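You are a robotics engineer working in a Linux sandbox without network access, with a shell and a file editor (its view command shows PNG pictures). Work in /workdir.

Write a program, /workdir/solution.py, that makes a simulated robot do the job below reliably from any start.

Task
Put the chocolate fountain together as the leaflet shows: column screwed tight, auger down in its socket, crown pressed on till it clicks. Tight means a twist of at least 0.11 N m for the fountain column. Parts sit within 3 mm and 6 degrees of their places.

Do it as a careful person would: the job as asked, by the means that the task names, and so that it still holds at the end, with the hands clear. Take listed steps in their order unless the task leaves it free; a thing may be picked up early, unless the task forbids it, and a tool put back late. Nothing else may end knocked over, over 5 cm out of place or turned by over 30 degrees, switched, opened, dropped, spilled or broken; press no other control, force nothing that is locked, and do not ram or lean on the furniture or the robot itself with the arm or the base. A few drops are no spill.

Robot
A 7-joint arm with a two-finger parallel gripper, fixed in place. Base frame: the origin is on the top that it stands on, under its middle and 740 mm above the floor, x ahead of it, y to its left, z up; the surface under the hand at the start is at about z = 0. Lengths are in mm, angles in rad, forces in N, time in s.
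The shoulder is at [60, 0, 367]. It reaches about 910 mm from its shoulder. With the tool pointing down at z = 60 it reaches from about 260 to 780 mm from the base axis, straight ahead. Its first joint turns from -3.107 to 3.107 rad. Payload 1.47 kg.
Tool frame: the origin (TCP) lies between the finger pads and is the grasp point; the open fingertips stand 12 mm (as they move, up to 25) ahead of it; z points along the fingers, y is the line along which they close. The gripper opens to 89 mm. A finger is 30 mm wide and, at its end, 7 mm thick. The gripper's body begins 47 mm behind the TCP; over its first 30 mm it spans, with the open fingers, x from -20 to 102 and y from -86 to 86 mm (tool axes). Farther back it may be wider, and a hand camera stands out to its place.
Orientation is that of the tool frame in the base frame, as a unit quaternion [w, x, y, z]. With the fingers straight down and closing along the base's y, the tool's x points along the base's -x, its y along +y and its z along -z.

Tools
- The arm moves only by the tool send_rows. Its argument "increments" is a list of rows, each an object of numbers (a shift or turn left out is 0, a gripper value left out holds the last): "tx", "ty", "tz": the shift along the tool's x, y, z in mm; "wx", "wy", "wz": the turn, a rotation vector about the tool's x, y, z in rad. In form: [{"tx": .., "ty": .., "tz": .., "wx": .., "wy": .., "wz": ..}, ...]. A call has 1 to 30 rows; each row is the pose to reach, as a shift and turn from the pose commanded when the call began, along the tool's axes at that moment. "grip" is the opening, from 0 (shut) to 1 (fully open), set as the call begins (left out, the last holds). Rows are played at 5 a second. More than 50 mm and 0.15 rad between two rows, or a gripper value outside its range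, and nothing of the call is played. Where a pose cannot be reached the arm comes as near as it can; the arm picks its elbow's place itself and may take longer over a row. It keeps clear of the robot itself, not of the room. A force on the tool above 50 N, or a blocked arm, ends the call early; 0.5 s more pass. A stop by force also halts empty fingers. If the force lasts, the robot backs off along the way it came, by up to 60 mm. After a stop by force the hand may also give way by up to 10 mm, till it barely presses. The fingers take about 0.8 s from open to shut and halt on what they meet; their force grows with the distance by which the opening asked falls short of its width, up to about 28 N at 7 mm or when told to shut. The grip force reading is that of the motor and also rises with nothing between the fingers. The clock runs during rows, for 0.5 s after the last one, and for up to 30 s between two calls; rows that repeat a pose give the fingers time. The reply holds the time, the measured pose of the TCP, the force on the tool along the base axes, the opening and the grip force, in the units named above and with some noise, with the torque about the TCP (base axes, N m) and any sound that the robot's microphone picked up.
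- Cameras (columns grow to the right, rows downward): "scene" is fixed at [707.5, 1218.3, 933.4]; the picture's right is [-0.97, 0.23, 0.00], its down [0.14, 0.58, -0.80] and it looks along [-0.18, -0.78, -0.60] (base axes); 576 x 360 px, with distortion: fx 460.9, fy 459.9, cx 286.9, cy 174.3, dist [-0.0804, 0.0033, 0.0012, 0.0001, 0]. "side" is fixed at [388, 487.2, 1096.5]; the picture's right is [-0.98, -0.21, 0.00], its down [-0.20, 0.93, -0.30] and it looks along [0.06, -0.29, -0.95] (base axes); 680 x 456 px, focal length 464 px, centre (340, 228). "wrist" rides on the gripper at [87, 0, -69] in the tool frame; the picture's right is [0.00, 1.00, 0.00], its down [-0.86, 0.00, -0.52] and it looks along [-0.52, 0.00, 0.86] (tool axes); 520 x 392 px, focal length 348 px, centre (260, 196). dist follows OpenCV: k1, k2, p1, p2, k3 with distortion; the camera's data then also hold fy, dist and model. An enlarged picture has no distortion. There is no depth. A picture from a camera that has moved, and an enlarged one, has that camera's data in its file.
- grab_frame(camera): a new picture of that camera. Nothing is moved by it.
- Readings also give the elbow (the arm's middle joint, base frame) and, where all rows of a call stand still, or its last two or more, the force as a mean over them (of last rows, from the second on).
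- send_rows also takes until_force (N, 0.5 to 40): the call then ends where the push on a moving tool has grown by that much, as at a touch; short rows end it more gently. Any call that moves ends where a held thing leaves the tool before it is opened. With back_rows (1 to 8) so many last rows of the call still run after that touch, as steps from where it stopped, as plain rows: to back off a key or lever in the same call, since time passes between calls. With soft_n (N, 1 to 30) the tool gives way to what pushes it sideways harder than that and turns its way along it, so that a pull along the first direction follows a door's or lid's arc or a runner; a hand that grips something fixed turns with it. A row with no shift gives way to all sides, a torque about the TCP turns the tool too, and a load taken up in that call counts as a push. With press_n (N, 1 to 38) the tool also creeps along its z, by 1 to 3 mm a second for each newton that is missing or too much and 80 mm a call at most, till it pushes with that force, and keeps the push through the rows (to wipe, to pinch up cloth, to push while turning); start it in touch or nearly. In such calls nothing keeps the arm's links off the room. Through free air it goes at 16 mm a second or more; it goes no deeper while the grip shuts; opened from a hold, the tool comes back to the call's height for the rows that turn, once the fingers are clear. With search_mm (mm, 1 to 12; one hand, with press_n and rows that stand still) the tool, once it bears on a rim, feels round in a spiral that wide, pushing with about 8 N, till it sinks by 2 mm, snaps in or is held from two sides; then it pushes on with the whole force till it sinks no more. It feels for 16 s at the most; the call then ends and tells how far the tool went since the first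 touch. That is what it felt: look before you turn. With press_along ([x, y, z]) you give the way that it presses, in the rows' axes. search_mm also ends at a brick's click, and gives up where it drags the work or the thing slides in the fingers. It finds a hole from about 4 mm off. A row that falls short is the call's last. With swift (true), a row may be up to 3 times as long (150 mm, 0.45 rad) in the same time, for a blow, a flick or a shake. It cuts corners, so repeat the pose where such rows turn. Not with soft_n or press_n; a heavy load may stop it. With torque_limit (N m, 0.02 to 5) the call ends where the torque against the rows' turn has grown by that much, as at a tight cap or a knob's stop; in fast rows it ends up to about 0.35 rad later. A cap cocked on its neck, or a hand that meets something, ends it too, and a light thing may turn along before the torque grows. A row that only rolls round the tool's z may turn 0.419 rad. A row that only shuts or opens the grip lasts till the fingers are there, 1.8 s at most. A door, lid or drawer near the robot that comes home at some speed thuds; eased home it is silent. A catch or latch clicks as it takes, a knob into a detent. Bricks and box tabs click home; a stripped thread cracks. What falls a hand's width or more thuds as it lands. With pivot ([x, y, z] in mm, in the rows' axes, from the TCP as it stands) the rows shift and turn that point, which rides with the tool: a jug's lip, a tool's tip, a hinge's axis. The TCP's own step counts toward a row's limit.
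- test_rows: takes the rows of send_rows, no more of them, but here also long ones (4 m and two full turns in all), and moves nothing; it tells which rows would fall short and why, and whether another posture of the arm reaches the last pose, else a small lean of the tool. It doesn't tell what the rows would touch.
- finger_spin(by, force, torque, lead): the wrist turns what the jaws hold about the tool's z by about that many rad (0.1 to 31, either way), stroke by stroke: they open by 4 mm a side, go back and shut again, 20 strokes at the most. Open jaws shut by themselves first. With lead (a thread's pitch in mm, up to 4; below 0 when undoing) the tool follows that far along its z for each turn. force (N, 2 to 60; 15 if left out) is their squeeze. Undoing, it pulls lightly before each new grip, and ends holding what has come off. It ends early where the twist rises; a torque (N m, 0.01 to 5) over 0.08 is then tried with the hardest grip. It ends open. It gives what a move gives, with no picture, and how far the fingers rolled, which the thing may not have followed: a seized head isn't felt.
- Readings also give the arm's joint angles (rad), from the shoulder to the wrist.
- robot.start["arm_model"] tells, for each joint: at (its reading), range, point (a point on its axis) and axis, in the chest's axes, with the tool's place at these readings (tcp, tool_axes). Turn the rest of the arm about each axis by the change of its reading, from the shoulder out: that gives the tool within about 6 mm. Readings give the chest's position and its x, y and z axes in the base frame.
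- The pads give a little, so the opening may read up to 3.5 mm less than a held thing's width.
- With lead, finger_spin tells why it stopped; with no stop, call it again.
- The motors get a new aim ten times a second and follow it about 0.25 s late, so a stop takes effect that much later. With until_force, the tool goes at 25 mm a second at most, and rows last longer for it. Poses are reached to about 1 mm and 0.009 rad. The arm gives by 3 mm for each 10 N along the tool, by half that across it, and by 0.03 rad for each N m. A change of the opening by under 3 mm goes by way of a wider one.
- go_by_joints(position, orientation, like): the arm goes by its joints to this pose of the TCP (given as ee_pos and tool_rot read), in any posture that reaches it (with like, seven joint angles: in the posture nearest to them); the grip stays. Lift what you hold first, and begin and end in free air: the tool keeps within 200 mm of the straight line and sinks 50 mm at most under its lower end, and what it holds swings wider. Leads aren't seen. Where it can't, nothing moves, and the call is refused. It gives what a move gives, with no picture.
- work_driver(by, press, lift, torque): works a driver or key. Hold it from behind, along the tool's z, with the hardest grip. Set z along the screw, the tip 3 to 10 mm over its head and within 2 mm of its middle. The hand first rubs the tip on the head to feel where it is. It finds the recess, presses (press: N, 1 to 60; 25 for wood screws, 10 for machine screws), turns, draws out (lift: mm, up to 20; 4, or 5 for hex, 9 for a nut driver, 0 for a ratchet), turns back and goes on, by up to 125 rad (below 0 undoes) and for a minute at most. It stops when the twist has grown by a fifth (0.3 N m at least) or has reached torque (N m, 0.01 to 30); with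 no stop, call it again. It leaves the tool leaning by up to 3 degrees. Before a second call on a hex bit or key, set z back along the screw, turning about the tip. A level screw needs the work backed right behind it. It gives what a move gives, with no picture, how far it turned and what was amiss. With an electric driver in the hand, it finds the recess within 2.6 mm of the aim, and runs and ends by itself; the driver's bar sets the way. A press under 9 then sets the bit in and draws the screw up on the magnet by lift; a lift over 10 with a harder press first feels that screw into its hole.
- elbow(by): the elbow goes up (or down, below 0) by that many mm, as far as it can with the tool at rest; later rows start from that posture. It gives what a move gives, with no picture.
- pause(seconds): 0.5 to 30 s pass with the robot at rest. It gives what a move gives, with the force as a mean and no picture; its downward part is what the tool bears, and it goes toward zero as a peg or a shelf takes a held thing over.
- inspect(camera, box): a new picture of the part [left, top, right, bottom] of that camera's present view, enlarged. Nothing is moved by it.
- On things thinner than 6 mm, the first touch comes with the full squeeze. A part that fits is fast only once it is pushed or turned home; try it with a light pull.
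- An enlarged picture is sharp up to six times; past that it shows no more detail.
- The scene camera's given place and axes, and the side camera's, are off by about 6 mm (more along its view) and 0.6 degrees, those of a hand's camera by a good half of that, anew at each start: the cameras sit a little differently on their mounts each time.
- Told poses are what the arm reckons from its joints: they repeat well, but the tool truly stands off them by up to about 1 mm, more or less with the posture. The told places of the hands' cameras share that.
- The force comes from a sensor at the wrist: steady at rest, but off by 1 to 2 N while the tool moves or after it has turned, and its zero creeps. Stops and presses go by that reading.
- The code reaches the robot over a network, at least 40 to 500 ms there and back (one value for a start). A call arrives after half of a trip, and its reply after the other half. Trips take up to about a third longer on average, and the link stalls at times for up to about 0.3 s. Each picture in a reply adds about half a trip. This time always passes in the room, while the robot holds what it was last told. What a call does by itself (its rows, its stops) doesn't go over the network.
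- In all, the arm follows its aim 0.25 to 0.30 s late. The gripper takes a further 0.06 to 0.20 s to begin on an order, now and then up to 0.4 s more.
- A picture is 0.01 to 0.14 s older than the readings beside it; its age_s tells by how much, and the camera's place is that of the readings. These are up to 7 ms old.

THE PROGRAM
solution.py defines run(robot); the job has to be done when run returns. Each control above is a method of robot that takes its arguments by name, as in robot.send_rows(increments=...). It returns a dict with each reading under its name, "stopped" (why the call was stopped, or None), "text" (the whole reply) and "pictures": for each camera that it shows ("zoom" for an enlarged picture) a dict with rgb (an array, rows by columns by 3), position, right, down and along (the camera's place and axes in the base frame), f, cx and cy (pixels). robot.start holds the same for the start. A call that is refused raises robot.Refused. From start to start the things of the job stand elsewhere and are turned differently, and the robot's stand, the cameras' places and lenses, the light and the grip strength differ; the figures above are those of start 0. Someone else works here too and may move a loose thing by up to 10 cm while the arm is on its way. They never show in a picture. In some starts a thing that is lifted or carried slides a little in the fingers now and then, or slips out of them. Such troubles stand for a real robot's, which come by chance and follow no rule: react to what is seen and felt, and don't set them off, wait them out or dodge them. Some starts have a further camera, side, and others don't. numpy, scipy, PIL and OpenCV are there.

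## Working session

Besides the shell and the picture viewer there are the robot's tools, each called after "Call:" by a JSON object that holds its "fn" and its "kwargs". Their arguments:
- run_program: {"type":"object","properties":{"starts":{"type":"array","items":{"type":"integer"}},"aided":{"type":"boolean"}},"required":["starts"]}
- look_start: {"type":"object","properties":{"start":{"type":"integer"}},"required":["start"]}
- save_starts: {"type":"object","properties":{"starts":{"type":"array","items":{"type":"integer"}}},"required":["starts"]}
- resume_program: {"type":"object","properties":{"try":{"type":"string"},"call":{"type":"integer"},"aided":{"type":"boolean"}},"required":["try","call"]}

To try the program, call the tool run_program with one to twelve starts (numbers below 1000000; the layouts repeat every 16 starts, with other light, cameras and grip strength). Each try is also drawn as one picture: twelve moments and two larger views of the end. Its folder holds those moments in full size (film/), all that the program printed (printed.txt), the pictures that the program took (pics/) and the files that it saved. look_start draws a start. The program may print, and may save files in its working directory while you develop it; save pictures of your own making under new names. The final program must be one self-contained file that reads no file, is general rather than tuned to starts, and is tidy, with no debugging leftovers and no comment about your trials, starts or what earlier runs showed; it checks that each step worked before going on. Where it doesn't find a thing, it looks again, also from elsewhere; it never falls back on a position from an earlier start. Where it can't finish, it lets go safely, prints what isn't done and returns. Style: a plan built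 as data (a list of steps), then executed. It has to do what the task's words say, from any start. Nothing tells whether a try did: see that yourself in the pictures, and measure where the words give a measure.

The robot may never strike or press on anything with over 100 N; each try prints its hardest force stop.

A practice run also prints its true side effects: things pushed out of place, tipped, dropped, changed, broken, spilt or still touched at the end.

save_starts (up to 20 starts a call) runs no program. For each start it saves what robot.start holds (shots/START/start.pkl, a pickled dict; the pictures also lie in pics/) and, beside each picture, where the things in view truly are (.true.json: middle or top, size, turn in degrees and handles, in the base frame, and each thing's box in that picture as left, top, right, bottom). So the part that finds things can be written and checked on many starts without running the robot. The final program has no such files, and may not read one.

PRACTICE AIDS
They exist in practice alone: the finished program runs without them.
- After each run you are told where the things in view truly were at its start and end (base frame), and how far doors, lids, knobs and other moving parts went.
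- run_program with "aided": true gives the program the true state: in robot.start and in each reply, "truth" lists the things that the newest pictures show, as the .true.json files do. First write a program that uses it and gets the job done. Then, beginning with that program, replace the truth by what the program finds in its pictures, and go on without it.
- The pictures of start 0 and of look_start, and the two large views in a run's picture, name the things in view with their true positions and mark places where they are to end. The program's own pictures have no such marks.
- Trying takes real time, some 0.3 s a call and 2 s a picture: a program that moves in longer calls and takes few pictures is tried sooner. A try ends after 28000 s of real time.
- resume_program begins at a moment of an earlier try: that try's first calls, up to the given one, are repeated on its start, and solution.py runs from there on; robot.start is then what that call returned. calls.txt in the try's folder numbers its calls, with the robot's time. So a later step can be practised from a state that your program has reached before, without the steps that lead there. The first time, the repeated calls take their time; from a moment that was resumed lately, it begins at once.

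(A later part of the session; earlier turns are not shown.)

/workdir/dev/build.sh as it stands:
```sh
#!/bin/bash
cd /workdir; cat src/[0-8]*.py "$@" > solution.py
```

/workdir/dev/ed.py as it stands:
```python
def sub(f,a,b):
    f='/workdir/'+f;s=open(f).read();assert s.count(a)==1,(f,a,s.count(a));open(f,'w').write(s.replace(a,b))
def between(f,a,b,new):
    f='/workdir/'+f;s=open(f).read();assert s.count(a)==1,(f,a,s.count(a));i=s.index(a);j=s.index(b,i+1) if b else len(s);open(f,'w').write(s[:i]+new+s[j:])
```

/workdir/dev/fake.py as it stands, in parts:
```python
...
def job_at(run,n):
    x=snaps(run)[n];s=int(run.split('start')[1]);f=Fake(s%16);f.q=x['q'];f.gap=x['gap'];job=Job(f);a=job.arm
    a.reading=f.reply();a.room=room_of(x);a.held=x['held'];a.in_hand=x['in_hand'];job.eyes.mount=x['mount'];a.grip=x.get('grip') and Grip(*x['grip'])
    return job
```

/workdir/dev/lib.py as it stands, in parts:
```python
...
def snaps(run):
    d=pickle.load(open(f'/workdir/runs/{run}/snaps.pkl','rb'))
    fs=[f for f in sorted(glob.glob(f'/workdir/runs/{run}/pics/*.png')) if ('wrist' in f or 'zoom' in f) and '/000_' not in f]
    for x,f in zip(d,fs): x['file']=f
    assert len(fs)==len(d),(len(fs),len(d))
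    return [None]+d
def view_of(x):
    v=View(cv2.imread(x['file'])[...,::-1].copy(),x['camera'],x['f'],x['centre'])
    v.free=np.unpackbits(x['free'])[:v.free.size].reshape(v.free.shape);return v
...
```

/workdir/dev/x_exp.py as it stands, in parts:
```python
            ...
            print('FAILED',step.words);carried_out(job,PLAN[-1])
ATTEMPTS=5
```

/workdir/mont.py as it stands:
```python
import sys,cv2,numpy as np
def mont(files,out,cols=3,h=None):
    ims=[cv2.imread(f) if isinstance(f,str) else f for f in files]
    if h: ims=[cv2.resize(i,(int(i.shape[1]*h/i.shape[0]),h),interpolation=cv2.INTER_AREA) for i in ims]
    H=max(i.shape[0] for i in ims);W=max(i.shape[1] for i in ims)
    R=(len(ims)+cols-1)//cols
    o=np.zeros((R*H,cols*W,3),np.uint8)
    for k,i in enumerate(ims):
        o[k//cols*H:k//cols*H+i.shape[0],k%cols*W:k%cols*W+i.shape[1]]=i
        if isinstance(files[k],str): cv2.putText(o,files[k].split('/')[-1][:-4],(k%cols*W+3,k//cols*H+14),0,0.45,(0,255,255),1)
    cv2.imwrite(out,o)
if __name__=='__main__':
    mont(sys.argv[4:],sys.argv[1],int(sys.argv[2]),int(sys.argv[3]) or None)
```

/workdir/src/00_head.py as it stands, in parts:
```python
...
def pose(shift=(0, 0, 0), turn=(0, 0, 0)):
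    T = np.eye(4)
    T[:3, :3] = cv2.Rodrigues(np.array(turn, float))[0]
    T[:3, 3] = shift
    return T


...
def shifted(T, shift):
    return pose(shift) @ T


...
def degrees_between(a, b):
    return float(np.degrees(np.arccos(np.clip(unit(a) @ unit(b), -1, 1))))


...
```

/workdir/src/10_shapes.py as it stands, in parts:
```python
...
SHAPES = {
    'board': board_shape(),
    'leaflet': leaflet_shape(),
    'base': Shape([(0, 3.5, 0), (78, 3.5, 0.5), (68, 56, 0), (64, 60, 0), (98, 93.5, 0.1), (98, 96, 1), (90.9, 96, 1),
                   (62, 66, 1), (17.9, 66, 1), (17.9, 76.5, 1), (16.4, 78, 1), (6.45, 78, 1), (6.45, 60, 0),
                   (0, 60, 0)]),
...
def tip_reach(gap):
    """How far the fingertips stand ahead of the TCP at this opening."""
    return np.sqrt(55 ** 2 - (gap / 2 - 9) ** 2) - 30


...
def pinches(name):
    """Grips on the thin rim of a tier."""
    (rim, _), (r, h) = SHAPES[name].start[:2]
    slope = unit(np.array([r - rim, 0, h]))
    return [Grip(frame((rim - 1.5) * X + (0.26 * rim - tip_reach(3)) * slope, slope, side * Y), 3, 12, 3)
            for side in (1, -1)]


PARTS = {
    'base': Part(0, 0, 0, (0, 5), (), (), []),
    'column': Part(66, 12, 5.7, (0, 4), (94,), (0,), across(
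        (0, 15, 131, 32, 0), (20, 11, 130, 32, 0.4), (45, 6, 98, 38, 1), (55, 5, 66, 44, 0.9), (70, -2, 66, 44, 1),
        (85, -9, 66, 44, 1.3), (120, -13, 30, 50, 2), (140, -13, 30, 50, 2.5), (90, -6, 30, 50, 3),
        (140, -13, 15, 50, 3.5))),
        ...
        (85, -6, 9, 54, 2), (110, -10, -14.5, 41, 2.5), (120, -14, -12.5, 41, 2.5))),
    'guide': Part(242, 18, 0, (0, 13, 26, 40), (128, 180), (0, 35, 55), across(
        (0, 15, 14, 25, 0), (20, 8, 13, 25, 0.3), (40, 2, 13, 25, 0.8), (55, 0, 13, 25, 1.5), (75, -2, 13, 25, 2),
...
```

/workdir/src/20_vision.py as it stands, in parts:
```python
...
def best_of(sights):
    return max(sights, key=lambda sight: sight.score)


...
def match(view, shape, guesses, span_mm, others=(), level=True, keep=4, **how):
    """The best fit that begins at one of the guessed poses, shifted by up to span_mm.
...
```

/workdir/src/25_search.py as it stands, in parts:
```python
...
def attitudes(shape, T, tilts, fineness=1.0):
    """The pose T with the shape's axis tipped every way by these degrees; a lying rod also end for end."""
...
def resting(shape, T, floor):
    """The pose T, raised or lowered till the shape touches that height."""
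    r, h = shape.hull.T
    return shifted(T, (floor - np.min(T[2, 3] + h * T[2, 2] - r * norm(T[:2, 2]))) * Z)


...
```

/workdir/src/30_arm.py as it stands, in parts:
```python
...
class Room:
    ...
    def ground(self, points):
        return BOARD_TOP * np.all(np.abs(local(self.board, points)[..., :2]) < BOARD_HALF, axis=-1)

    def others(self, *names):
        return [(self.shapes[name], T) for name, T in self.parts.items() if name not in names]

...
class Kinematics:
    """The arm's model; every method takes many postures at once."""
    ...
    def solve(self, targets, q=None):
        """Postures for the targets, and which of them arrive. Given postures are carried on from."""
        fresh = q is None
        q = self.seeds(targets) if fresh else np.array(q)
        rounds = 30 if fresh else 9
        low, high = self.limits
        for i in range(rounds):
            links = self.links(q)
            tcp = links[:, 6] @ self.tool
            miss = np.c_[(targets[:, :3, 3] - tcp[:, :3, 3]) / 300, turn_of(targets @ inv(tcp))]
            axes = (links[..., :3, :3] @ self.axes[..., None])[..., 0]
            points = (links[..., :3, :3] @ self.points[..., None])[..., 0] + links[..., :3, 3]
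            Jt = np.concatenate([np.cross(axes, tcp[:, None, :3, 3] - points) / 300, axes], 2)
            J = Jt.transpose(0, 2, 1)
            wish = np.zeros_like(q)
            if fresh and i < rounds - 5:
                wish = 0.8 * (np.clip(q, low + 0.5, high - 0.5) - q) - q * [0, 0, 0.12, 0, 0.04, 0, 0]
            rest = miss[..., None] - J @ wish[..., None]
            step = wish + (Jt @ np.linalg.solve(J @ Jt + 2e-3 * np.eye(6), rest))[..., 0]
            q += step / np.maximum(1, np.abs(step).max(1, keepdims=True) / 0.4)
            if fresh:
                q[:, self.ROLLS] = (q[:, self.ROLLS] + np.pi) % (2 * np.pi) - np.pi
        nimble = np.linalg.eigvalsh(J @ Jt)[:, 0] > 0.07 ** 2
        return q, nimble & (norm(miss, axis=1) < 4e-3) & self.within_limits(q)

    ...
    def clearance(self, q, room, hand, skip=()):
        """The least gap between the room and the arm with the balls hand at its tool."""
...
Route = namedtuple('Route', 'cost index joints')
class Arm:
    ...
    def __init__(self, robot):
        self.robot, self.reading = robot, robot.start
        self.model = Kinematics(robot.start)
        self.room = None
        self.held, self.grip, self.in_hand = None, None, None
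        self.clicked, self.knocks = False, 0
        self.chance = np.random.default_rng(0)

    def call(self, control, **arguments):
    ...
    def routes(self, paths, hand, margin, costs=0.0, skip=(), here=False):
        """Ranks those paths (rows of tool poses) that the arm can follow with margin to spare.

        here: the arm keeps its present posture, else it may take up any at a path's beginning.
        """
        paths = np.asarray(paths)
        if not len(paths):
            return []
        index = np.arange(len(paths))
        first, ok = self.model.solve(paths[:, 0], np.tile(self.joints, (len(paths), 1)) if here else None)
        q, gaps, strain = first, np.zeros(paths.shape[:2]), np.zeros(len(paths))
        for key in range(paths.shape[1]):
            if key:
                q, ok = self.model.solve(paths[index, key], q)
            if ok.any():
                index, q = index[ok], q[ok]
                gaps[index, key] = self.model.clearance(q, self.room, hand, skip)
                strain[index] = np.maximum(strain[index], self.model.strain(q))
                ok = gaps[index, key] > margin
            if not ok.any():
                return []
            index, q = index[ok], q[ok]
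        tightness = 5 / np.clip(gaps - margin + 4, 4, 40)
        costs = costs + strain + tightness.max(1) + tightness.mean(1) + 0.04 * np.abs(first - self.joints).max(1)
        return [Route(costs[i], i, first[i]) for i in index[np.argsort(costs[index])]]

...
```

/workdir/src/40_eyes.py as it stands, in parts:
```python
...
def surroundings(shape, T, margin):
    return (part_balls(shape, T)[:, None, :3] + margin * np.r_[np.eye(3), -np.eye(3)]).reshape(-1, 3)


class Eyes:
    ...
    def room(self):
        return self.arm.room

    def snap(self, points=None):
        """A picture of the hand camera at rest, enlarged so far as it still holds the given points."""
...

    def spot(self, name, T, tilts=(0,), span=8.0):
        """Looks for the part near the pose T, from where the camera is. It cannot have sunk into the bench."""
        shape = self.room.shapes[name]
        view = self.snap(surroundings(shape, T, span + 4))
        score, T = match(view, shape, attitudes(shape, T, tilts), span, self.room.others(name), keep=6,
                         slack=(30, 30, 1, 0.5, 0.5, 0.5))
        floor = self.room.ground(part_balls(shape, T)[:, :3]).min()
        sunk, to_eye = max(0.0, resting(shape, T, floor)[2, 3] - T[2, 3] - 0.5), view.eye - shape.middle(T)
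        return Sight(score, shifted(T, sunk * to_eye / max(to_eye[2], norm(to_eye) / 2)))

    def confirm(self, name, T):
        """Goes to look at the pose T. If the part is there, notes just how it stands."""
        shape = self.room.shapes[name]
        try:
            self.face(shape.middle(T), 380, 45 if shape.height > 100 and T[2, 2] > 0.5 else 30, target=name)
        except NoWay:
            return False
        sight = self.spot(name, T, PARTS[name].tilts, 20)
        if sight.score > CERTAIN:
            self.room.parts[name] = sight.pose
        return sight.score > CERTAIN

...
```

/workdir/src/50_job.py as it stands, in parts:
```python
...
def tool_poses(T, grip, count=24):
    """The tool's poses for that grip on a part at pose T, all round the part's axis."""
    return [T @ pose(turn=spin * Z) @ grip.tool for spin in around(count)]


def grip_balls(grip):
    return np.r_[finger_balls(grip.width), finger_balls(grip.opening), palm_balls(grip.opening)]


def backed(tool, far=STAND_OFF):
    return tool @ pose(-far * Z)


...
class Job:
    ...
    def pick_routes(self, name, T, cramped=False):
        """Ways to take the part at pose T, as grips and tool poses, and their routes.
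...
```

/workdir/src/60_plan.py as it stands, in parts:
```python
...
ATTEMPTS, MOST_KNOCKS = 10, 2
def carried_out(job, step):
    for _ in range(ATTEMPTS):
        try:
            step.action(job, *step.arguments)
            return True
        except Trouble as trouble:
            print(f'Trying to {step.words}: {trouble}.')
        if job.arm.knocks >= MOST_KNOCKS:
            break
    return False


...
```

View /workdir/v/a.png

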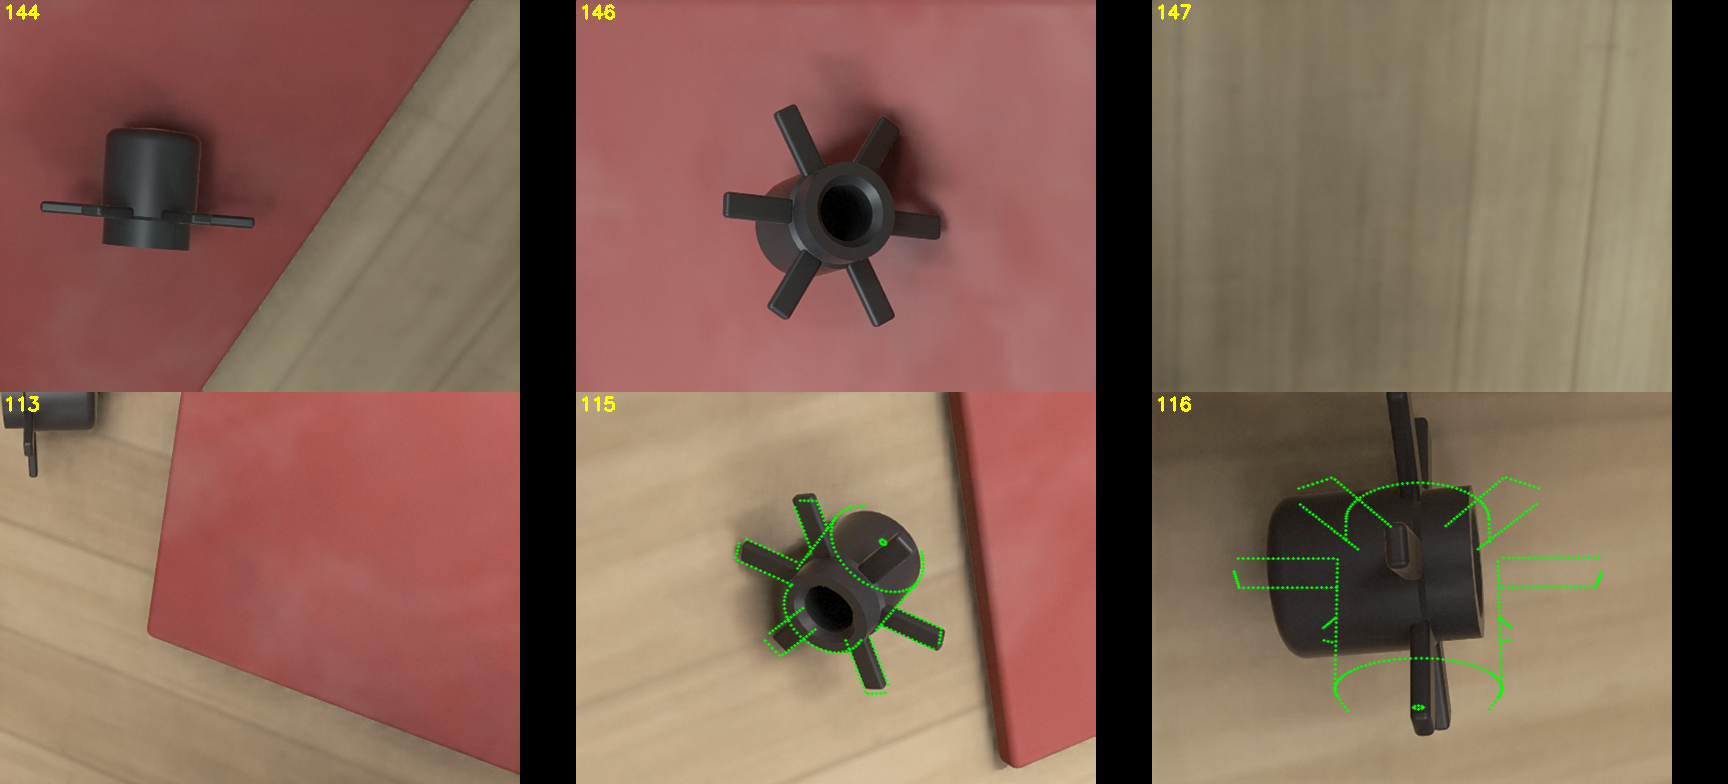

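```bash
cd /workdir/dev && cat rbuild.sh x_common.py | head -40; cat > e1.py <<'EOF'
from ed import *
between('src/40_eyes.py', "    def spot(self", "        floor = self.room", '''    def spot(self, name, T, tilts, span, resting_tilts=()):
        """Looks for the part near the pose T, from where the camera is. It cannot have sunk into the bench.

        It may be tipped from T by one of the tilts, or rest on the bench there at one of the resting tilts.
        """
        shape = self.room.shapes[name]
        view, middle = self.snap(surroundings(shape, T, span + 4)), shape.middle(T)
        at_rest = [resting(shape, guess, self.room.ground(middle))
                   for guess in attitudes(shape, pose(middle - shape.height / 2 * Z), resting_tilts)]
        score, T = best_of(match(view, shape, guesses, span, self.room.others(name), keep=6,
                                 slack=(30, 30, 1, 0.5, 0.5, 0.5))
                           for guesses in (attitudes(shape, T, tilts), at_rest) if guesses)
''')
sub('src/40_eyes.py', """        sight = self.spot(name, T, PARTS[name].tilts, 20)
""", """        sight = self.spot(name, T, PARTS[name].tilts, 20, (0, *PARTS[name].fallen) if shape.height < 50 else ())
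""")
sub('src/30_arm.py', """        self.chance = np.random.default_rng(0)
""", """        self.chance, self.variety = np.random.default_rng(0), 0
""")
sub('src/30_arm.py', """        return [Route(costs[i], i""", """        costs += self.variety * self.chance.random(len(paths))
        return [Route(costs[i], i""")
sub('src/60_plan.py', """    for _ in range(ATTEMPTS):
        try:""", """    \"\"\"Tries the step till it works. Later attempts vary the viewpoints and grips.\"\"\"
    for attempt in range(ATTEMPTS):
        job.arm.variety = min(attempt, 2)
        try:""")
sub('src/10_shapes.py', "tip_reach(3)) * slope, slope, side * Y), 3, 12, 3)", "tip_reach(7)) * slope, slope, side * Y), 7.5, 14, 3)")
EOF
python3 e1.py; cat > t26.py <<'EOF'
from fake import *
import re
for run,name in (('035_start164','guide'),('035_start160','guide'),('035_start164','large tier'),('035_start160','medium tier'),('035_start164','small tier'),('035_start164','crown')):
    S=snaps(run);L=open(f'../runs/{run}/log.txt').read().split('FLIPPED '+name)[1]
    for m in list(re.finditer(r'spot#(\d+) '+name+r' (\S+) \[(.*?)\].*d \[(.*?)\]',L))[1:2]:
        n=int(m[1]);job=job_at(run,n);job.eyes.snap=lambda p=None:view_of(S[n]);sh=SHAPES[name]
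        mid=np.array(m[3].split(),float)-np.array(m[4].split(),float)
        s=job.eyes.spot(name,pose(mid-sh.height/2*Z),PARTS[name].tilts,20,(0,*PARTS[name].fallen))
        print(run,name,n,m[2],'%.2f'%s.score,sh.middle(s.pose),degrees_between(s.pose[:3,2],Z))
        job.room.parts[name]=s.pose
        for c in (False,True):
            w,r=job.pick_routes(name,s.pose,c);print('   ',len(r),r and (round(r[0].cost,1),w[r[0].index][0].width,round(degrees_between(w[r[0].index][0].tool[:3,2],-Z))))
EOF
python3 t26.py
```

```text
#!/bin/bash
cd /workdir; dev/build.sh dev/x_common.py "$@"; python3 - <<'F'
import pickle
st=pickle.load(open('/workdir/shots/14/start.pkl','rb'))
s=open('/workdir/solution.py').read().replace("def run(robot):\n","def run(robot):\n    robot.start.setdefault('arm_model',%r)\n"%st['arm_model'])
open('/workdir/solution.py','w').write(s)
F

np.set_printoptions(suppress=True,linewidth=170,precision=2)
SKIP={'text','pictures','truth','chest position','chest axes','elbow','joint angles','tool_rot','arm_model'}
def show(tag,r):
    print(tag,{k:v for k,v in r.items() if k not in SKIP and v is not None})
def down(p,a=np.pi/2): return frame(p,-Z,heading(a))
def setup(robot,board):
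    arm=Arm(robot);eyes=Eyes.__new__(Eyes);eyes.arm=arm;eyes.mount=CAMERA_MOUNT
    arm.room=Room(board);arm.room.unknown_below=0
    return arm,eyes
035_start164 guide 146 0.38 0.70 [ 180.55 -344.15   30.75] 122.32366822658757
    9 (np.float64(16.2), 54, 120)
    9 (np.float64(16.2), 54, 120)
035_start160 guide 115 0.45 0.65 [ 227.51 -218.52   20.82] 122.13215344302931
    9 (np.float64(15.5), 54, 95)
    9 (np.float64(15.5), 54, 95)
035_start164 large tier 50 0.33 0.51 [504.58   8.37  18.25] 179.72472644132426
    24 (np.float64(16.7), 7.5, 133)
    90 (np.float64(16.7), 7.5, 133)
035_start160 medium tier 62 0.20 0.59 [ 490.09 -217.14   15.44] 179.9808416500339
    20 (np.float64(16.8), 7.5, 134)
    72 (np.float64(16.9), 7.5, 134)
035_start164 small tier 88 0.27 0.57 [ 211.56 -418.76   14.26] 179.85740280833002
    20 (np.float64(16.7), 7.5, 135)
    85 (np.float64(16.7), 7.5, 135)
035_start164 crown 115 0.31 0.78 [ 577.32 -128.58   25.3 ] 179.82881054510221
    13 (np.float64(16.9), 41, 110)
    49 (np.float64(16.9), 41, 110)
```

```bash
cd /workdir/dev && sed -i "s/(128, 180), (0, 35, 55)/(122, 180), (0, 35, 55)/" ../src/10_shapes.py && sed -i 's/^ATTEMPTS=5/ATTEMPTS=7/' x_exp.py && ./build.sh dev/x_log.py dev/x_exp.py
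```

```text
(no output)
```

Call:
{"fn": "run_program", "kwargs": {"starts": [164,160]}}

```text
start 164: the program ran to its end; ended at 1376 s after 754 calls; force stops 0; side effects: none; picture: runs/036_start164/film.png
truly, at the start (base frame, mm): fountain base middle [400.0, -230.0, 58.0], turned 180.0 degrees; fountain auger middle [565.0, -330.0, 110.0], turned 180.0 degrees; large fountain tier middle [704.0, -184.0, 28.0], turned -146.0 degrees; medium fountain tier middle [202.0, -339.0, 26.0], turned 95.0 degrees; small fountain tier middle [59.0, -349.0, 24.0], turned 112.0 degrees; auger guide middle [169.0, -239.0, 26.0], turned -96.0 degrees; fountain column middle [454.0, -374.0, 93.0], turned 159.0 degrees; fountain crown middle [239.0, -145.0, 25.0], turned -118.0 degrees; red work board middle [400.0, -255.0, 20.0], turned 180.0 degrees
truly, at the end (base frame, mm): fountain base middle [400.0, -230.0, 58.0], turned 180.0 degrees; fountain auger middle [400.0, -230.0, 170.0], turned 179.0 degrees; large fountain tier middle [400.0, -229.0, 136.0], turned 179.0 degrees; medium fountain tier middle [400.0, -230.0, 170.0], turned 94.0 degrees; small fountain tier middle [400.0, -230.0, 203.0], turned 69.0 degrees; auger guide middle [400.0, -231.0, 268.0], turned 0.0 degrees; fountain column middle [400.0, -230.0, 159.0], turned 144.0 degrees; fountain crown middle [400.0, -230.0, 244.0], turned 112.0 degrees; red work board middle [400.0, -255.0, 20.0], turned 180.0 degrees
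Trying to put on the large tier: the large tier does not show where it should be held.
Trying to put on the small tier: the small tier is no longer where it was seen.
Trying to put on the small tier: the small tier has to be put down and gripped anew.
Trying to set the crown on the column: the crown has to be put down and gripped anew.
Trying to put on the auger guide: the guide has to be put down and gripped anew.

start 160: the program ran to its end; ended at 934 s after 568 calls; force stops 0; side effects: none; picture: runs/036_start160/film.png
truly, at the start (base frame, mm): fountain base middle [445.0, 120.0, 58.0], turned -135.0 degrees; fountain auger middle [633.0, 166.0, 110.0], turned -135.0 degrees; large fountain tier middle [653.0, 402.0, 28.0], turned -40.0 degrees; medium fountain tier middle [542.0, -22.0, 25.0], turned 135.0 degrees; small fountain tier middle [219.0, 75.0, 22.0], turned 138.0 degrees; auger guide middle [244.0, -108.0, 26.0], turned -91.0 degrees; fountain column middle [332.0, -136.0, 93.0], turned 27.0 degrees; fountain crown middle [458.0, 320.0, 20.0], turned -69.0 degrees
truly, at the end (base frame, mm): fountain base middle [445.0, 120.0, 58.0], turned -135.0 degrees; fountain auger middle [445.0, 121.0, 170.0], turned -135.0 degrees; large fountain tier middle [445.0, 120.0, 136.0], turned 50.0 degrees; medium fountain tier middle [446.0, 120.0, 170.0], turned -91.0 degrees; small fountain tier middle [445.0, 120.0, 203.0], turned 123.0 degrees; auger guide middle [445.0, 120.0, 268.0], turned -15.0 degrees; fountain column middle [445.0, 120.0, 159.0], turned 60.0 degrees; fountain crown middle [445.0, 120.0, 244.0], turned -143.0 degrees
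Trying to put on the medium tier: the medium tier has to be put down and gripped anew.
```

```bash
cd /workdir && for s in 164 160; do echo "#### $s"; sed -n '/FLIP/,$p' runs/036_start$s/log.txt | sed 's/send_rows stopped in row//; s/None \[\] //; s/ M \[.*//; s/array//g' | grep "FLIPPED\|!!\|picked\|set_down\|thud" | cut -c1-100| head -60; done
```

```text
#### 164
 393.8  picked large tier None lean 55 gap 52.8
 406.9 FLIPPED large tier call 206
 435.1  picked large tier None lean -180 gap 7.3
 436.4 !! call go_by_joints was refused: it found no way there; nothing moved
 456.6  set_down large tier [498.4 -35.9  17.5] ax[0. 0.] t0.0 yaw0
 499.0  picked large tier None lean 45 gap 52.8
 588.2  picked medium tier None lean 30 gap 46.9
 680.2  picked small tier None lean 40 gap 40.3
 693.4 FLIPPED small tier call 371
 734.0 !! pick the small tier is no longer where it was seen
 762.6  picked small tier None lean -180 gap 5.0
 781.5  set_down small tier [ 258.2 -316.1   24. ] ax[0. 0.] t0.0 yaw0
 830.6  picked small tier None lean -0 gap 40.3
 921.8  picked crown None lean -60 gap 52.5
 936.0 FLIPPED crown call 512
 977.3  picked crown None lean 110 gap 39.9
1009.9  set_down crown [ 658.7 -196.2   34.5] ax[14.  52.7] t72.1 yaw-20
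1043.4  picked crown None lean 20 gap 53.1
1148.4  picked guide None lean -55 gap 24.1
1148.4 !! call go_by_joints was refused: it found no way there; nothing moved
1162.5 FLIPPED guide call 638
1233.1  picked guide None lean -95 gap 50.8
1251.2  set_down guide [ 177.8 -316.3   25.5] ax[0. 0.] t0.0 yaw0
1307.4  picked guide None lean 0 gap 24.8
#### 160
 456.5  picked medium tier None lean -55 gap 45.1
 471.8 FLIPPED medium tier call 261
 496.5  picked medium tier None lean -180 gap 6.8
 497.6 !! call go_by_joints was refused: it found no way there; nothing moved
 516.3  set_down medium tier [603.7 328.7  25.5] ax[0. 0.] t0.0 yaw0
 559.9  picked medium tier None lean 30 gap 45.6
 636.9  picked small tier None lean 40 gap 40.8
 716.5  picked crown None lean 0 gap 53.2
 817.6  picked guide None lean -55 gap 24.8
 817.6 !! call go_by_joints was refused: it found no way there; nothing moved
 830.5 FLIPPED guide call 496
 835.6   call 498 go_by_joints None thud [] [281.8, -51.3, 243.7] F [-0.2, -0.7, -0.1]
 880.7  picked guide None lean 20 gap 24.0
```

```bash
cd /workdir && dev/build.sh dev/x_log.py
```

```text
(no output)
```

Call:
{"fn": "run_program", "kwargs": {"starts": [1004,1010,1014,1021,2018,2023,2028,2033,3000,3011,3013,3019]}}

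```text
start 1004: the program ran to its end; ended at 828 s after 535 calls; force stops 0; side effects: none; picture: runs/037_start1004/film.png
truly, at the start (base frame, mm): fountain base middle [361.0, -186.0, 55.0], turned -174.0 degrees; fountain auger middle [565.0, -380.0, 110.0], turned 180.0 degrees; large fountain tier middle [717.0, -287.0, 28.0], turned -159.0 degrees; medium fountain tier middle [75.0, -379.0, 26.0], turned -144.0 degrees; small fountain tier middle [192.0, -240.0, 24.0], turned 167.0 degrees; auger guide middle [174.0, -83.0, 16.0], turned 50.0 degrees; fountain column middle [508.0, -231.0, 93.0], turned -1.0 degrees; fountain crown middle [477.0, -422.0, 25.0], turned 147.0 degrees; red work board middle [400.0, -305.0, 20.0], turned 180.0 degrees
truly, at the end (base frame, mm): fountain base middle [362.0, -180.0, 55.0], turned -179.0 degrees; fountain auger middle [362.0, -169.0, 166.0], turned 118.0 degrees; large fountain tier middle [362.0, -173.0, 132.0], turned 81.0 degrees; medium fountain tier middle [362.0, -171.0, 166.0], turned 175.0 degrees; small fountain tier middle [362.0, -167.0, 199.0], turned -149.0 degrees; auger guide middle [362.0, -159.0, 263.0], turned 2.0 degrees; fountain column middle [362.0, -171.0, 155.0], turned -35.0 degrees; fountain crown middle [362.0, -163.0, 240.0], turned -137.0 degrees
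Trying to put on the medium tier: the medium tier slipped out of the fingers.
Trying to put on the auger guide: the guide is -0.3 mm above and 2.4 mm beside its seat, 1 degrees askew.
The fountain is put together.

start 1010: the program ran to its end; ended at 993 s after 519 calls; force stops 0; side effects: none; picture: runs/037_start1010/film.png
truly, at the start (base frame, mm): fountain base middle [516.0, -120.0, 58.0], turned -45.0 degrees; fountain auger middle [470.0, 67.0, 110.0], turned -45.0 degrees; large fountain tier middle [317.0, 136.0, 28.0], turned -148.0 degrees; medium fountain tier middle [842.0, -269.0, 25.0], turned 139.0 degrees; small fountain tier middle [670.0, -225.0, 24.0], turned 15.0 degrees; auger guide middle [834.0, -122.0, 16.0], turned 85.0 degrees; fountain column middle [468.0, -443.0, 23.0], turned -46.0 degrees; fountain crown middle [226.0, -3.0, 23.0], turned 110.0 degrees
truly, at the end (base frame, mm): fountain base middle [516.0, -120.0, 58.0], turned -45.0 degrees; fountain auger middle [516.0, -120.0, 170.0], turned -48.0 degrees; large fountain tier middle [516.0, -120.0, 136.0], turned 135.0 degrees; medium fountain tier middle [516.0, -120.0, 170.0], turned -121.0 degrees; small fountain tier middle [516.0, -121.0, 203.0], turned 43.0 degrees; auger guide middle [517.0, -121.0, 268.0], turned 74.0 degrees; fountain column middle [516.0, -120.0, 159.0], turned -172.0 degrees; fountain crown middle [516.0, -120.0, 244.0], turned 23.0 degrees; red work board middle [534.0, -102.0, 20.0], turned -45.0 degrees
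Trying to put on the auger guide: the guide is -0.2 mm above and 0.8 mm beside its seat, 5 degrees askew.
The fountain is put together.

start 1014: the program ran to its end; ended at 856 s after 496 calls; force stops 0; side effects: none; picture: runs/037_start1014/film.png
truly, at the start (base frame, mm): fountain base middle [456.0, 163.0, 58.0], turned 135.0 degrees; fountain auger middle [692.0, 236.0, 110.0], turned -133.0 degrees; large fountain tier middle [666.0, 477.0, 26.0], turned -93.0 degrees; medium fountain tier middle [532.0, -86.0, 21.0], turned -82.0 degrees; small fountain tier middle [617.0, 50.0, 23.0], turned -20.0 degrees; auger guide middle [341.0, 28.0, 26.0], turned 150.0 degrees; fountain column middle [181.0, 207.0, 22.0], turned -132.0 degrees; fountain crown middle [511.0, 405.0, 15.0], turned 100.0 degrees; red work board middle [525.0, 167.0, 20.0], turned -133.0 degrees
truly, at the end (base frame, mm): fountain base middle [455.0, 163.0, 58.0], turned 134.0 degrees; fountain auger middle [455.0, 163.0, 170.0], turned -106.0 degrees; large fountain tier middle [456.0, 162.0, 136.0], turned 148.0 degrees; medium fountain tier middle [455.0, 163.0, 170.0], turned -127.0 degrees; small fountain tier middle [456.0, 162.0, 203.0], turned -34.0 degrees; auger guide middle [455.0, 162.0, 268.0], turned -164.0 degrees; fountain column middle [455.0, 163.0, 159.0], turned -28.0 degrees; fountain crown middle [455.0, 163.0, 244.0], turned 129.0 degrees; red work board middle [525.0, 167.0, 20.0], turned -133.0 degrees
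Trying to set the column on the base: the column has to be put down and gripped anew.
The fountain is put together.

start 1021: the program ran to its end; ended at 914 s after 509 calls; force stops 0; side effects: none; picture: runs/037_start1021/film.png
truly, at the start (base frame, mm): fountain base middle [443.0, -82.0, 54.0], turned 6.0 degrees; fountain auger middle [652.0, -287.0, 110.0], turned -180.0 degrees; large fountain tier middle [777.0, -79.0, 28.0], turned 116.0 degrees; medium fountain tier middle [223.0, -344.0, 26.0], turned -74.0 degrees; small fountain tier middle [271.0, -143.0, 24.0], turned 80.0 degrees; auger guide middle [272.0, 30.0, 16.0], turned 137.0 degrees; fountain column middle [337.0, -255.0, 93.0], turned 82.0 degrees; fountain crown middle [431.0, -322.0, 25.0], turned 4.0 degrees
truly, at the end (base frame, mm): fountain base middle [444.0, -81.0, 54.0], turned 6.0 degrees; fountain auger middle [443.0, -69.0, 165.0], turned -174.0 degrees; large fountain tier middle [444.0, -72.0, 131.0], turned 3.0 degrees; medium fountain tier middle [443.0, -69.0, 165.0], turned -98.0 degrees; small fountain tier middle [443.0, -66.0, 198.0], turned 82.0 degrees; auger guide middle [443.0, -59.0, 263.0], turned 64.0 degrees; fountain column middle [443.0, -70.0, 154.0], turned 155.0 degrees; fountain crown middle [443.0, -61.0, 239.0], turned 103.0 degrees; red work board middle [487.0, -213.0, 20.0], turned -180.0 degrees
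Trying to set the crown on the column: the crown slipped out of the fingers.
Trying to set the crown on the column: the crown slipped out of the fingers.
The fountain is put together.

start 2018: the program ran to its end; ended at 961 s after 505 calls; force stops 0; side effects: none; picture: runs/037_start2018/film.png
truly, at the start (base frame, mm): fountain base middle [516.0, -120.0, 58.0], turned -45.0 degrees; fountain auger middle [470.0, 67.0, 110.0], turned -45.0 degrees; large fountain tier middle [317.0, 136.0, 28.0], turned -148.0 degrees; medium fountain tier middle [842.0, -269.0, 25.0], turned 139.0 degrees; small fountain tier middle [670.0, -225.0, 24.0], turned 15.0 degrees; auger guide middle [834.0, -122.0, 16.0], turned 85.0 degrees; fountain column middle [468.0, -443.0, 23.0], turned -46.0 degrees; fountain crown middle [226.0, -3.0, 23.0], turned 110.0 degrees; red work board middle [534.0, -102.0, 20.0], turned -45.0 degrees
truly, at the end (base frame, mm): fountain base middle [516.0, -120.0, 58.0], turned -45.0 degrees; fountain auger middle [516.0, -120.0, 170.0], turned -46.0 degrees; large fountain tier middle [516.0, -120.0, 136.0], turned 134.0 degrees; medium fountain tier middle [516.0, -119.0, 170.0], turned -117.0 degrees; small fountain tier middle [516.0, -120.0, 203.0], turned -21.0 degrees; auger guide middle [902.0, -87.0, 16.0], turned 84.0 degrees; fountain column middle [516.0, -120.0, 159.0], turned 179.0 degrees; fountain crown middle [516.0, -120.0, 244.0], turned 45.0 degrees
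Trying to put on the auger guide: the guide is no longer where it was seen.
Trying to put on the auger guide: there is no free way for the arm.
Trying to put on the auger guide: there is no free way for the arm.
Trying to put on the auger guide: there is no free way for the arm.
Trying to put on the auger guide: there is no free way for the arm.
Trying to put on the auger guide: there is no free way for the arm.
Trying to put on the auger guide: there is no free way for the arm.
Trying to put on the auger guide: there is no free way for the arm.
Trying to put on the auger guide: there is no free way for the arm.
Trying to put on the auger guide: there is no free way for the arm.
Not done: put on the auger guide

start 2023: the program ran to its end; ended at 1027 s after 618 calls; force stops 0; side effects: none; picture: runs/037_start2023/film.png
truly, at the start (base frame, mm): fountain base middle [395.0, -284.0, 58.0], turned -180.0 degrees; fountain auger middle [560.0, -383.0, 110.0], turned -180.0 degrees; large fountain tier middle [726.0, -331.0, 28.0], turned -147.0 degrees; medium fountain tier middle [105.0, -458.0, 24.0], turned 19.0 degrees; small fountain tier middle [306.0, -59.0, 14.0], turned 66.0 degrees; auger guide middle [57.0, -298.0, 26.0], turned 13.0 degrees; fountain column middle [458.0, -597.0, 23.0], turned 175.0 degrees; fountain crown middle [484.0, -142.0, 15.0], turned 14.0 degrees; red work board middle [395.0, -309.0, 20.0], turned -180.0 degrees
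truly, at the end (base frame, mm): fountain base middle [395.0, -284.0, 58.0], turned -180.0 degrees; fountain auger middle [394.0, -284.0, 170.0], turned 179.0 degrees; large fountain tier middle [395.0, -283.0, 136.0], turned 48.0 degrees; medium fountain tier middle [395.0, -284.0, 170.0], turned 158.0 degrees; small fountain tier middle [395.0, -283.0, 203.0], turned 31.0 degrees; auger guide middle [394.0, -283.0, 268.0], turned -59.0 degrees; fountain column middle [395.0, -284.0, 159.0], turned 145.0 degrees; fountain crown middle [395.0, -284.0, 244.0], turned -99.0 degrees; red work board middle [395.0, -309.0, 20.0], turned -180.0 degrees
Trying to put on the medium tier: the medium tier slipped out of the fingers.
Trying to set the crown on the column: the crown slipped out of the fingers.
Trying to set the crown on the column: the crown has to be put down and gripped anew.
Trying to put on the auger guide: the guide is no longer where it was seen.
Trying to put on the auger guide: the guide slipped out of the fingers.
The fountain is put together.

start 2028: the program ran to its end; ended at 953 s after 475 calls; force stops 0; side effects: none; picture: runs/037_start2028/film.png
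truly, at the start (base frame, mm): fountain base middle [361.0, -186.0, 55.0], turned -174.0 degrees; fountain auger middle [565.0, -380.0, 110.0], turned 180.0 degrees; large fountain tier middle [717.0, -287.0, 28.0], turned -159.0 degrees; medium fountain tier middle [75.0, -379.0, 26.0], turned -144.0 degrees; small fountain tier middle [192.0, -240.0, 24.0], turned 167.0 degrees; auger guide middle [174.0, -83.0, 16.0], turned 50.0 degrees; fountain column middle [508.0, -231.0, 93.0], turned -1.0 degrees; fountain crown middle [477.0, -422.0, 25.0], turned 147.0 degrees; chocolate cookie middle [299.0, -857.0, 419.0], turned 180.0 degrees; chip cookie middle [389.0, -851.0, 419.0], turned -174.0 degrees; red work board middle [400.0, -305.0, 20.0], turned 180.0 degrees
truly, at the end (base frame, mm): fountain base middle [361.0, -184.0, 55.0], turned -176.0 degrees; fountain auger middle [361.0, -173.0, 166.0], turned -178.0 degrees; large fountain tier middle [361.0, -176.0, 132.0], turned 84.0 degrees; medium fountain tier middle [362.0, -174.0, 166.0], turned -94.0 degrees; small fountain tier middle [362.0, -171.0, 199.0], turned -146.0 degrees; auger guide middle [361.0, -165.0, 264.0], turned 3.0 degrees; fountain column middle [361.0, -175.0, 155.0], turned -33.0 degrees; fountain crown middle [361.0, -167.0, 240.0], turned 106.0 degrees; red work board middle [400.0, -305.0, 20.0], turned 180.0 degrees
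The fountain is put together.

start 2033: the program ran to its end; ended at 770 s after 472 calls; force stops 0; side effects: none; picture: runs/037_start2033/film.png
truly, at the start (base frame, mm): fountain base middle [415.0, -191.0, 58.0], turned -88.0 degrees; fountain auger middle [590.0, -324.0, 110.0], turned -179.0 degrees; large fountain tier middle [677.0, -219.0, 28.0], turned 92.0 degrees; medium fountain tier middle [129.0, -280.0, 26.0], turned 167.0 degrees; small fountain tier middle [239.0, -126.0, 24.0], turned 79.0 degrees; auger guide middle [262.0, -313.0, 26.0], turned -145.0 degrees; fountain column middle [412.0, -376.0, 93.0], turned 32.0 degrees; fountain crown middle [703.0, -340.0, 25.0], turned 89.0 degrees; red work board middle [423.0, -253.0, 20.0], turned -179.0 degrees
truly, at the end (base frame, mm): fountain base middle [415.0, -191.0, 58.0], turned -88.0 degrees; fountain auger middle [415.0, -191.0, 170.0], turned -149.0 degrees; large fountain tier middle [415.0, -191.0, 136.0], turned -12.0 degrees; medium fountain tier middle [415.0, -191.0, 170.0], turned -147.0 degrees; small fountain tier middle [415.0, -191.0, 203.0], turned 125.0 degrees; auger guide middle [415.0, -190.0, 268.0], turned -89.0 degrees; fountain column middle [415.0, -191.0, 159.0], turned 63.0 degrees; fountain crown middle [415.0, -191.0, 244.0], turned -120.0 degrees; red work board middle [423.0, -253.0, 20.0], turned -179.0 degrees
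The fountain is put together.

start 3000: the program ran to its end; ended at 960 s after 483 calls; force stops 0; side effects: none; picture: runs/037_start3000/film.png
truly, at the start (base frame, mm): fountain base middle [497.0, -203.0, 58.0], turned -86.0 degrees; fountain auger middle [665.0, -330.0, 110.0], turned 180.0 degrees; large fountain tier middle [860.0, -167.0, 25.0], turned -23.0 degrees; medium fountain tier middle [161.0, -328.0, 26.0], turned 151.0 degrees; small fountain tier middle [302.0, -90.0, 20.0], turned -99.0 degrees; auger guide middle [327.0, -237.0, 26.0], turned 39.0 degrees; fountain column middle [478.0, -378.0, 93.0], turned -120.0 degrees; fountain crown middle [651.0, -228.0, 25.0], turned 126.0 degrees; red work board middle [500.0, -255.0, 20.0], turned 180.0 degrees
truly, at the end (base frame, mm): fountain base middle [497.0, -203.0, 58.0], turned -86.0 degrees; fountain auger middle [497.0, -204.0, 170.0], turned 153.0 degrees; large fountain tier middle [497.0, -204.0, 136.0], turned -139.0 degrees; medium fountain tier middle [497.0, -204.0, 170.0], turned -145.0 degrees; small fountain tier middle [497.0, -204.0, 203.0], turned -126.0 degrees; auger guide middle [498.0, -205.0, 268.0], turned 33.0 degrees; fountain column middle [497.0, -203.0, 159.0], turned -87.0 degrees; fountain crown middle [497.0, -203.0, 244.0], turned 85.0 degrees; red work board middle [500.0, -255.0, 20.0], turned 180.0 degrees
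The fountain is put together.

start 3011: the program ran to its end; ended at 1022 s after 508 calls; force stops 0; side effects: none; picture: runs/037_start3011/film.png
truly, at the start (base frame, mm): fountain base middle [450.0, -230.0, 58.0], turned 180.0 degrees; fountain auger middle [615.0, -330.0, 110.0], turned 180.0 degrees; large fountain tier middle [765.0, -296.0, 28.0], turned 43.0 degrees; medium fountain tier middle [67.0, -314.0, 22.0], turned -54.0 degrees; small fountain tier middle [244.0, -338.0, 24.0], turned 126.0 degrees; auger guide middle [367.0, -51.0, 16.0], turned -150.0 degrees; fountain column middle [379.0, -538.0, 22.0], turned 174.0 degrees; fountain crown middle [624.0, -137.0, 25.0], turned -160.0 degrees; red work board middle [450.0, -255.0, 20.0], turned 180.0 degrees
truly, at the end (base frame, mm): fountain base middle [450.0, -230.0, 58.0], turned -180.0 degrees; fountain auger middle [450.0, -230.0, 170.0], turned 180.0 degrees; large fountain tier middle [450.0, -230.0, 136.0], turned -66.0 degrees; medium fountain tier middle [450.0, -230.0, 170.0], turned -13.0 degrees; small fountain tier middle [450.0, -231.0, 203.0], turned -155.0 degrees; auger guide middle [451.0, -231.0, 268.0], turned -121.0 degrees; fountain column middle [450.0, -230.0, 159.0], turned 180.0 degrees; fountain crown middle [450.0, -230.0, 244.0], turned 73.0 degrees; red work board middle [450.0, -255.0, 20.0], turned 180.0 degrees
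Trying to put on the small tier: the small tier slipped out of the fingers.
Trying to set the crown on the column: the crown slipped out of the fingers.
The fountain is put together.

start 3013: the program ran to its end; ended at 1059 s after 542 calls; force stops 0; side effects: none; picture: runs/037_start3013/film.png
truly, at the start (base frame, mm): fountain base middle [350.0, 280.0, 58.0], turned 0.0 degrees; fountain auger middle [185.0, 380.0, 110.0], turned 0.0 degrees; large fountain tier middle [78.0, 378.0, 28.0], turned 157.0 degrees; medium fountain tier middle [641.0, 471.0, 22.0], turned -71.0 degrees; small fountain tier middle [672.0, 297.0, 24.0], turned -98.0 degrees; auger guide middle [394.0, 494.0, 16.0], turned -136.0 degrees; fountain column middle [529.0, 438.0, 93.0], turned 105.0 degrees; fountain crown middle [314.0, 128.0, 15.0], turned 2.0 degrees; red work board middle [350.0, 305.0, 20.0], turned 0.0 degrees
truly, at the end (base frame, mm): fountain base middle [350.0, 280.0, 58.0], turned 0.0 degrees; fountain auger middle [350.0, 280.0, 170.0], turned -2.0 degrees; large fountain tier middle [350.0, 279.0, 136.0], turned 171.0 degrees; medium fountain tier middle [350.0, 280.0, 170.0], turned 138.0 degrees; small fountain tier middle [351.0, 280.0, 203.0], turned -61.0 degrees; auger guide middle [350.0, 281.0, 268.0], turned -121.0 degrees; fountain column middle [350.0, 280.0, 159.0], turned 180.0 degrees; fountain crown middle [350.0, 280.0, 244.0], turned 14.0 degrees
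Trying to put on the small tier: the small tier slipped out of the fingers.
Trying to put on the small tier: the small tier slipped out of the fingers.
Trying to put on the small tier: the small tier slipped out of the fingers.
Trying to set the crown on the column: the crown slipped out of the fingers.
The fountain is put together.

start 3019: the program ran to its end; ended at 973 s after 516 calls; force stops 0; side effects: none; picture: runs/037_start3019/film.png
truly, at the start (base frame, mm): fountain base middle [438.0, -283.0, 58.0], turned 179.0 degrees; fountain auger middle [601.0, -386.0, 110.0], turned 179.0 degrees; large fountain tier middle [724.0, -329.0, 28.0], turned 99.0 degrees; medium fountain tier middle [117.0, -451.0, 22.0], turned -180.0 degrees; small fountain tier middle [276.0, -130.0, 19.0], turned 81.0 degrees; auger guide middle [154.0, -227.0, 26.0], turned 179.0 degrees; fountain column middle [259.0, -320.0, 93.0], turned 85.0 degrees; fountain crown middle [670.0, -191.0, 25.0], turned 152.0 degrees; red work board middle [438.0, -307.0, 20.0], turned 179.0 degrees
truly, at the end (base frame, mm): fountain base middle [438.0, -284.0, 58.0], turned 177.0 degrees; fountain auger middle [437.0, -283.0, 170.0], turned 177.0 degrees; large fountain tier middle [437.0, -283.0, 136.0], turned 17.0 degrees; medium fountain tier middle [437.0, -283.0, 170.0], turned -33.0 degrees; small fountain tier middle [437.0, -283.0, 203.0], turned 108.0 degrees; auger guide middle [436.0, -283.0, 268.0], turned 177.0 degrees; fountain column middle [438.0, -284.0, 159.0], turned 135.0 degrees; fountain crown middle [438.0, -284.0, 244.0], turned 134.0 degrees
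Trying to put on the medium tier: the medium tier slipped out of the fingers.
Trying to put on the small tier: the small tier slipped out of the fingers.
The fountain is put together.
```

```bash
cd /workdir/dev && sed -n '/== put on the auger guide/,$p' ../runs/037_start2018/log.txt | cut -c1-150 | head -12; cat > t27.py <<'EOF'
from fake import *
import lib,inspect
S=snaps('037_start2018');job=job_at('037_start2018',len(S)-1);k=job.arm.model
print(k.points,k.limits,norm(np.diff(np.r_[k.points[[1,3,5]],[k.tool[:3,3]]],axis=0),axis=1))
T=job.room.parts['guide'];print(T[:3,3])
src=open('../src/30_arm.py').read()
for thr in ('0.07','0.05','0.035','0.02'):
    exec(src.replace('0.07 ** 2',thr+' ** 2'),lib.__dict__);job.arm.model=lib.Kinematics(job.arm.robot.start)
    out=[]
    for g in PARTS['guide'].grips[:9]:
        far=None
        for dx in range(-60,80,5):
            Gs=np.array(tool_poses(shifted(T,dx*X),g,24))
            q,ok=job.arm.model.solve(np.array([backed(G) for G in Gs]))
            for s in (35,14,0): q,o=job.arm.model.solve(np.array([backed(G,s) for G in Gs]),q);ok&=o
            if ok.any(): far=(dx,round(float(q[ok][0,3]),2),round(float(q[ok][0,5]),2))
        out.append(far)
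    print(thr,out[0::2])
EOF
python3 t27.py
```

```text
 801.7 == put on the auger guide call 421
 807.1  plate#99 [ 516.5 -120.4    9.6] ax[-0.2  0.1] t0.2 yaw-47
 811.1  spot#100 guide 0.74 [ 833.4 -123.1   15. ] ax[0.1 0.2] t0.2 yaw25 d [-1.  -0.2  0.7]
 815.7  spot#101 guide 0.79 [ 834.5 -122.4   15.1] ax[0.4 0. ] t0.4 yaw25 d [1.2 0.7 0. ]
 824.4  spot#102 guide 0.11 [ 836.7 -125.2   16.1] ax[ 5.5 -3.2] t6.3 yaw50 d [ 2.1 -2.7  1.1]
 830.4 !! pick the guide is no longer where it was seen
 839.5  plate#103 [ 516.5 -120.4    9.6] ax[-0.2  0.1] t0.2 yaw-46
 848.0  spot#104 guide 0.07 [ 823.8 -102.6   21.4] ax[ 38.7 -30.3] t121.0 yaw63 d [-10.7  19.8   6.3]
 853.5  search guide (0, 13) 1 [(0.43, array([902., -88.,  14.])), (0.43, array([902., -88.,  14.]))] 3s
 861.2  spot#106 guide 0.75 [901.7 -87.8  15. ] ax[-0.1  0. ] t0.1 yaw24 d [-0.8 -0.   0.6]
 861.2 !! pick there is no free way for the arm
 867.0  plate#107 [ 516.5 -120.4    9.6] ax[-0.2  0.1] t0.2 yaw-46
[[  60.    -0.1  366.8]
 [  60.    -0.1  366.8]
 [  37.7   18.5  658.4]
 [  85.8   -1.9  663.4]
 [ 392.  -136.3  556.3]
 [ 392.  -136.3  556.3]
 [ 461.3 -167.3  459.3]] [[-3.05 -2.02 -3.05 -0.05 -3.05 -1.66 -3.05]
 [ 3.05  2.06  3.05  3.16  3.05  3.11  3.05]] [297.73 351.13 258.17]
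[901.42 -88.32  -0.49]
0.07 [None, (-55, 0.64, 0.7), (-5, 0.62, 0.26), (5, 0.66, 0.01), (-5, 0.61, 0.41)]
0.05 [None, (-55, 0.55, 0.76), (-5, 0.62, 0.26), (5, 0.66, 0.01), (0, 0.47, 0.45)]
0.035 [None, (-55, 0.55, 0.76), (-5, 0.62, 0.26), (10, 0.5, 0.09), (0, 0.47, 0.45)]
0.02 [None, (-55, 0.55, 0.76), (-5, 0.46, 0.39), (10, 0.5, 0.09), (0, 0.47, 0.45)]
```

```bash
cd /workdir/dev && cat > t27.py <<'EOF'
from fake import *
S=snaps('037_start2018');job=job_at('037_start2018',len(S)-1);k=job.arm.model
T=job.room.parts['guide']
for g in PARTS['guide'].grips[3:9]:
    print(round(degrees_between(g.tool[:3,2],-Z)))
    for n in (12,96):
        paths=np.array([[backed(G,s) for s in (70,35,14,0)]+[shifted(G,s*Z) for s in (22,45)] for G in tool_poses(T,g,n)])
        q=None;OK=True;gs=[]
        for j in range(6):
            q,ok=k.solve(paths[:,j],q);OK=OK&ok;gs.append(k.clearance(q,job.room,grip_balls(g),('guide',)))
        print('  ',n,OK.sum(),np.min(gs,0)[OK].round())
EOF
python3 t27.py
```

```text
40
   12 0 []
   96 0 []
40
   12 0 []
   96 0 []
55
   12 1 [-48.]
   96 15 [ -7.  -7.  -7.  -7. -17. -30. -42. -48. -60. -60. -69. -70. -70. -70. -67.]
55
   12 1 [-60.]
   96 15 [ 13.  13.  10.  -3. -17. -28. -42. -60. -59. -62. -70. -70. -70. -70. -67.]
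75
   12 0 []
   96 2 [-52. -65.]
75
   12 0 []
   96 2 [-23. -65.]
```

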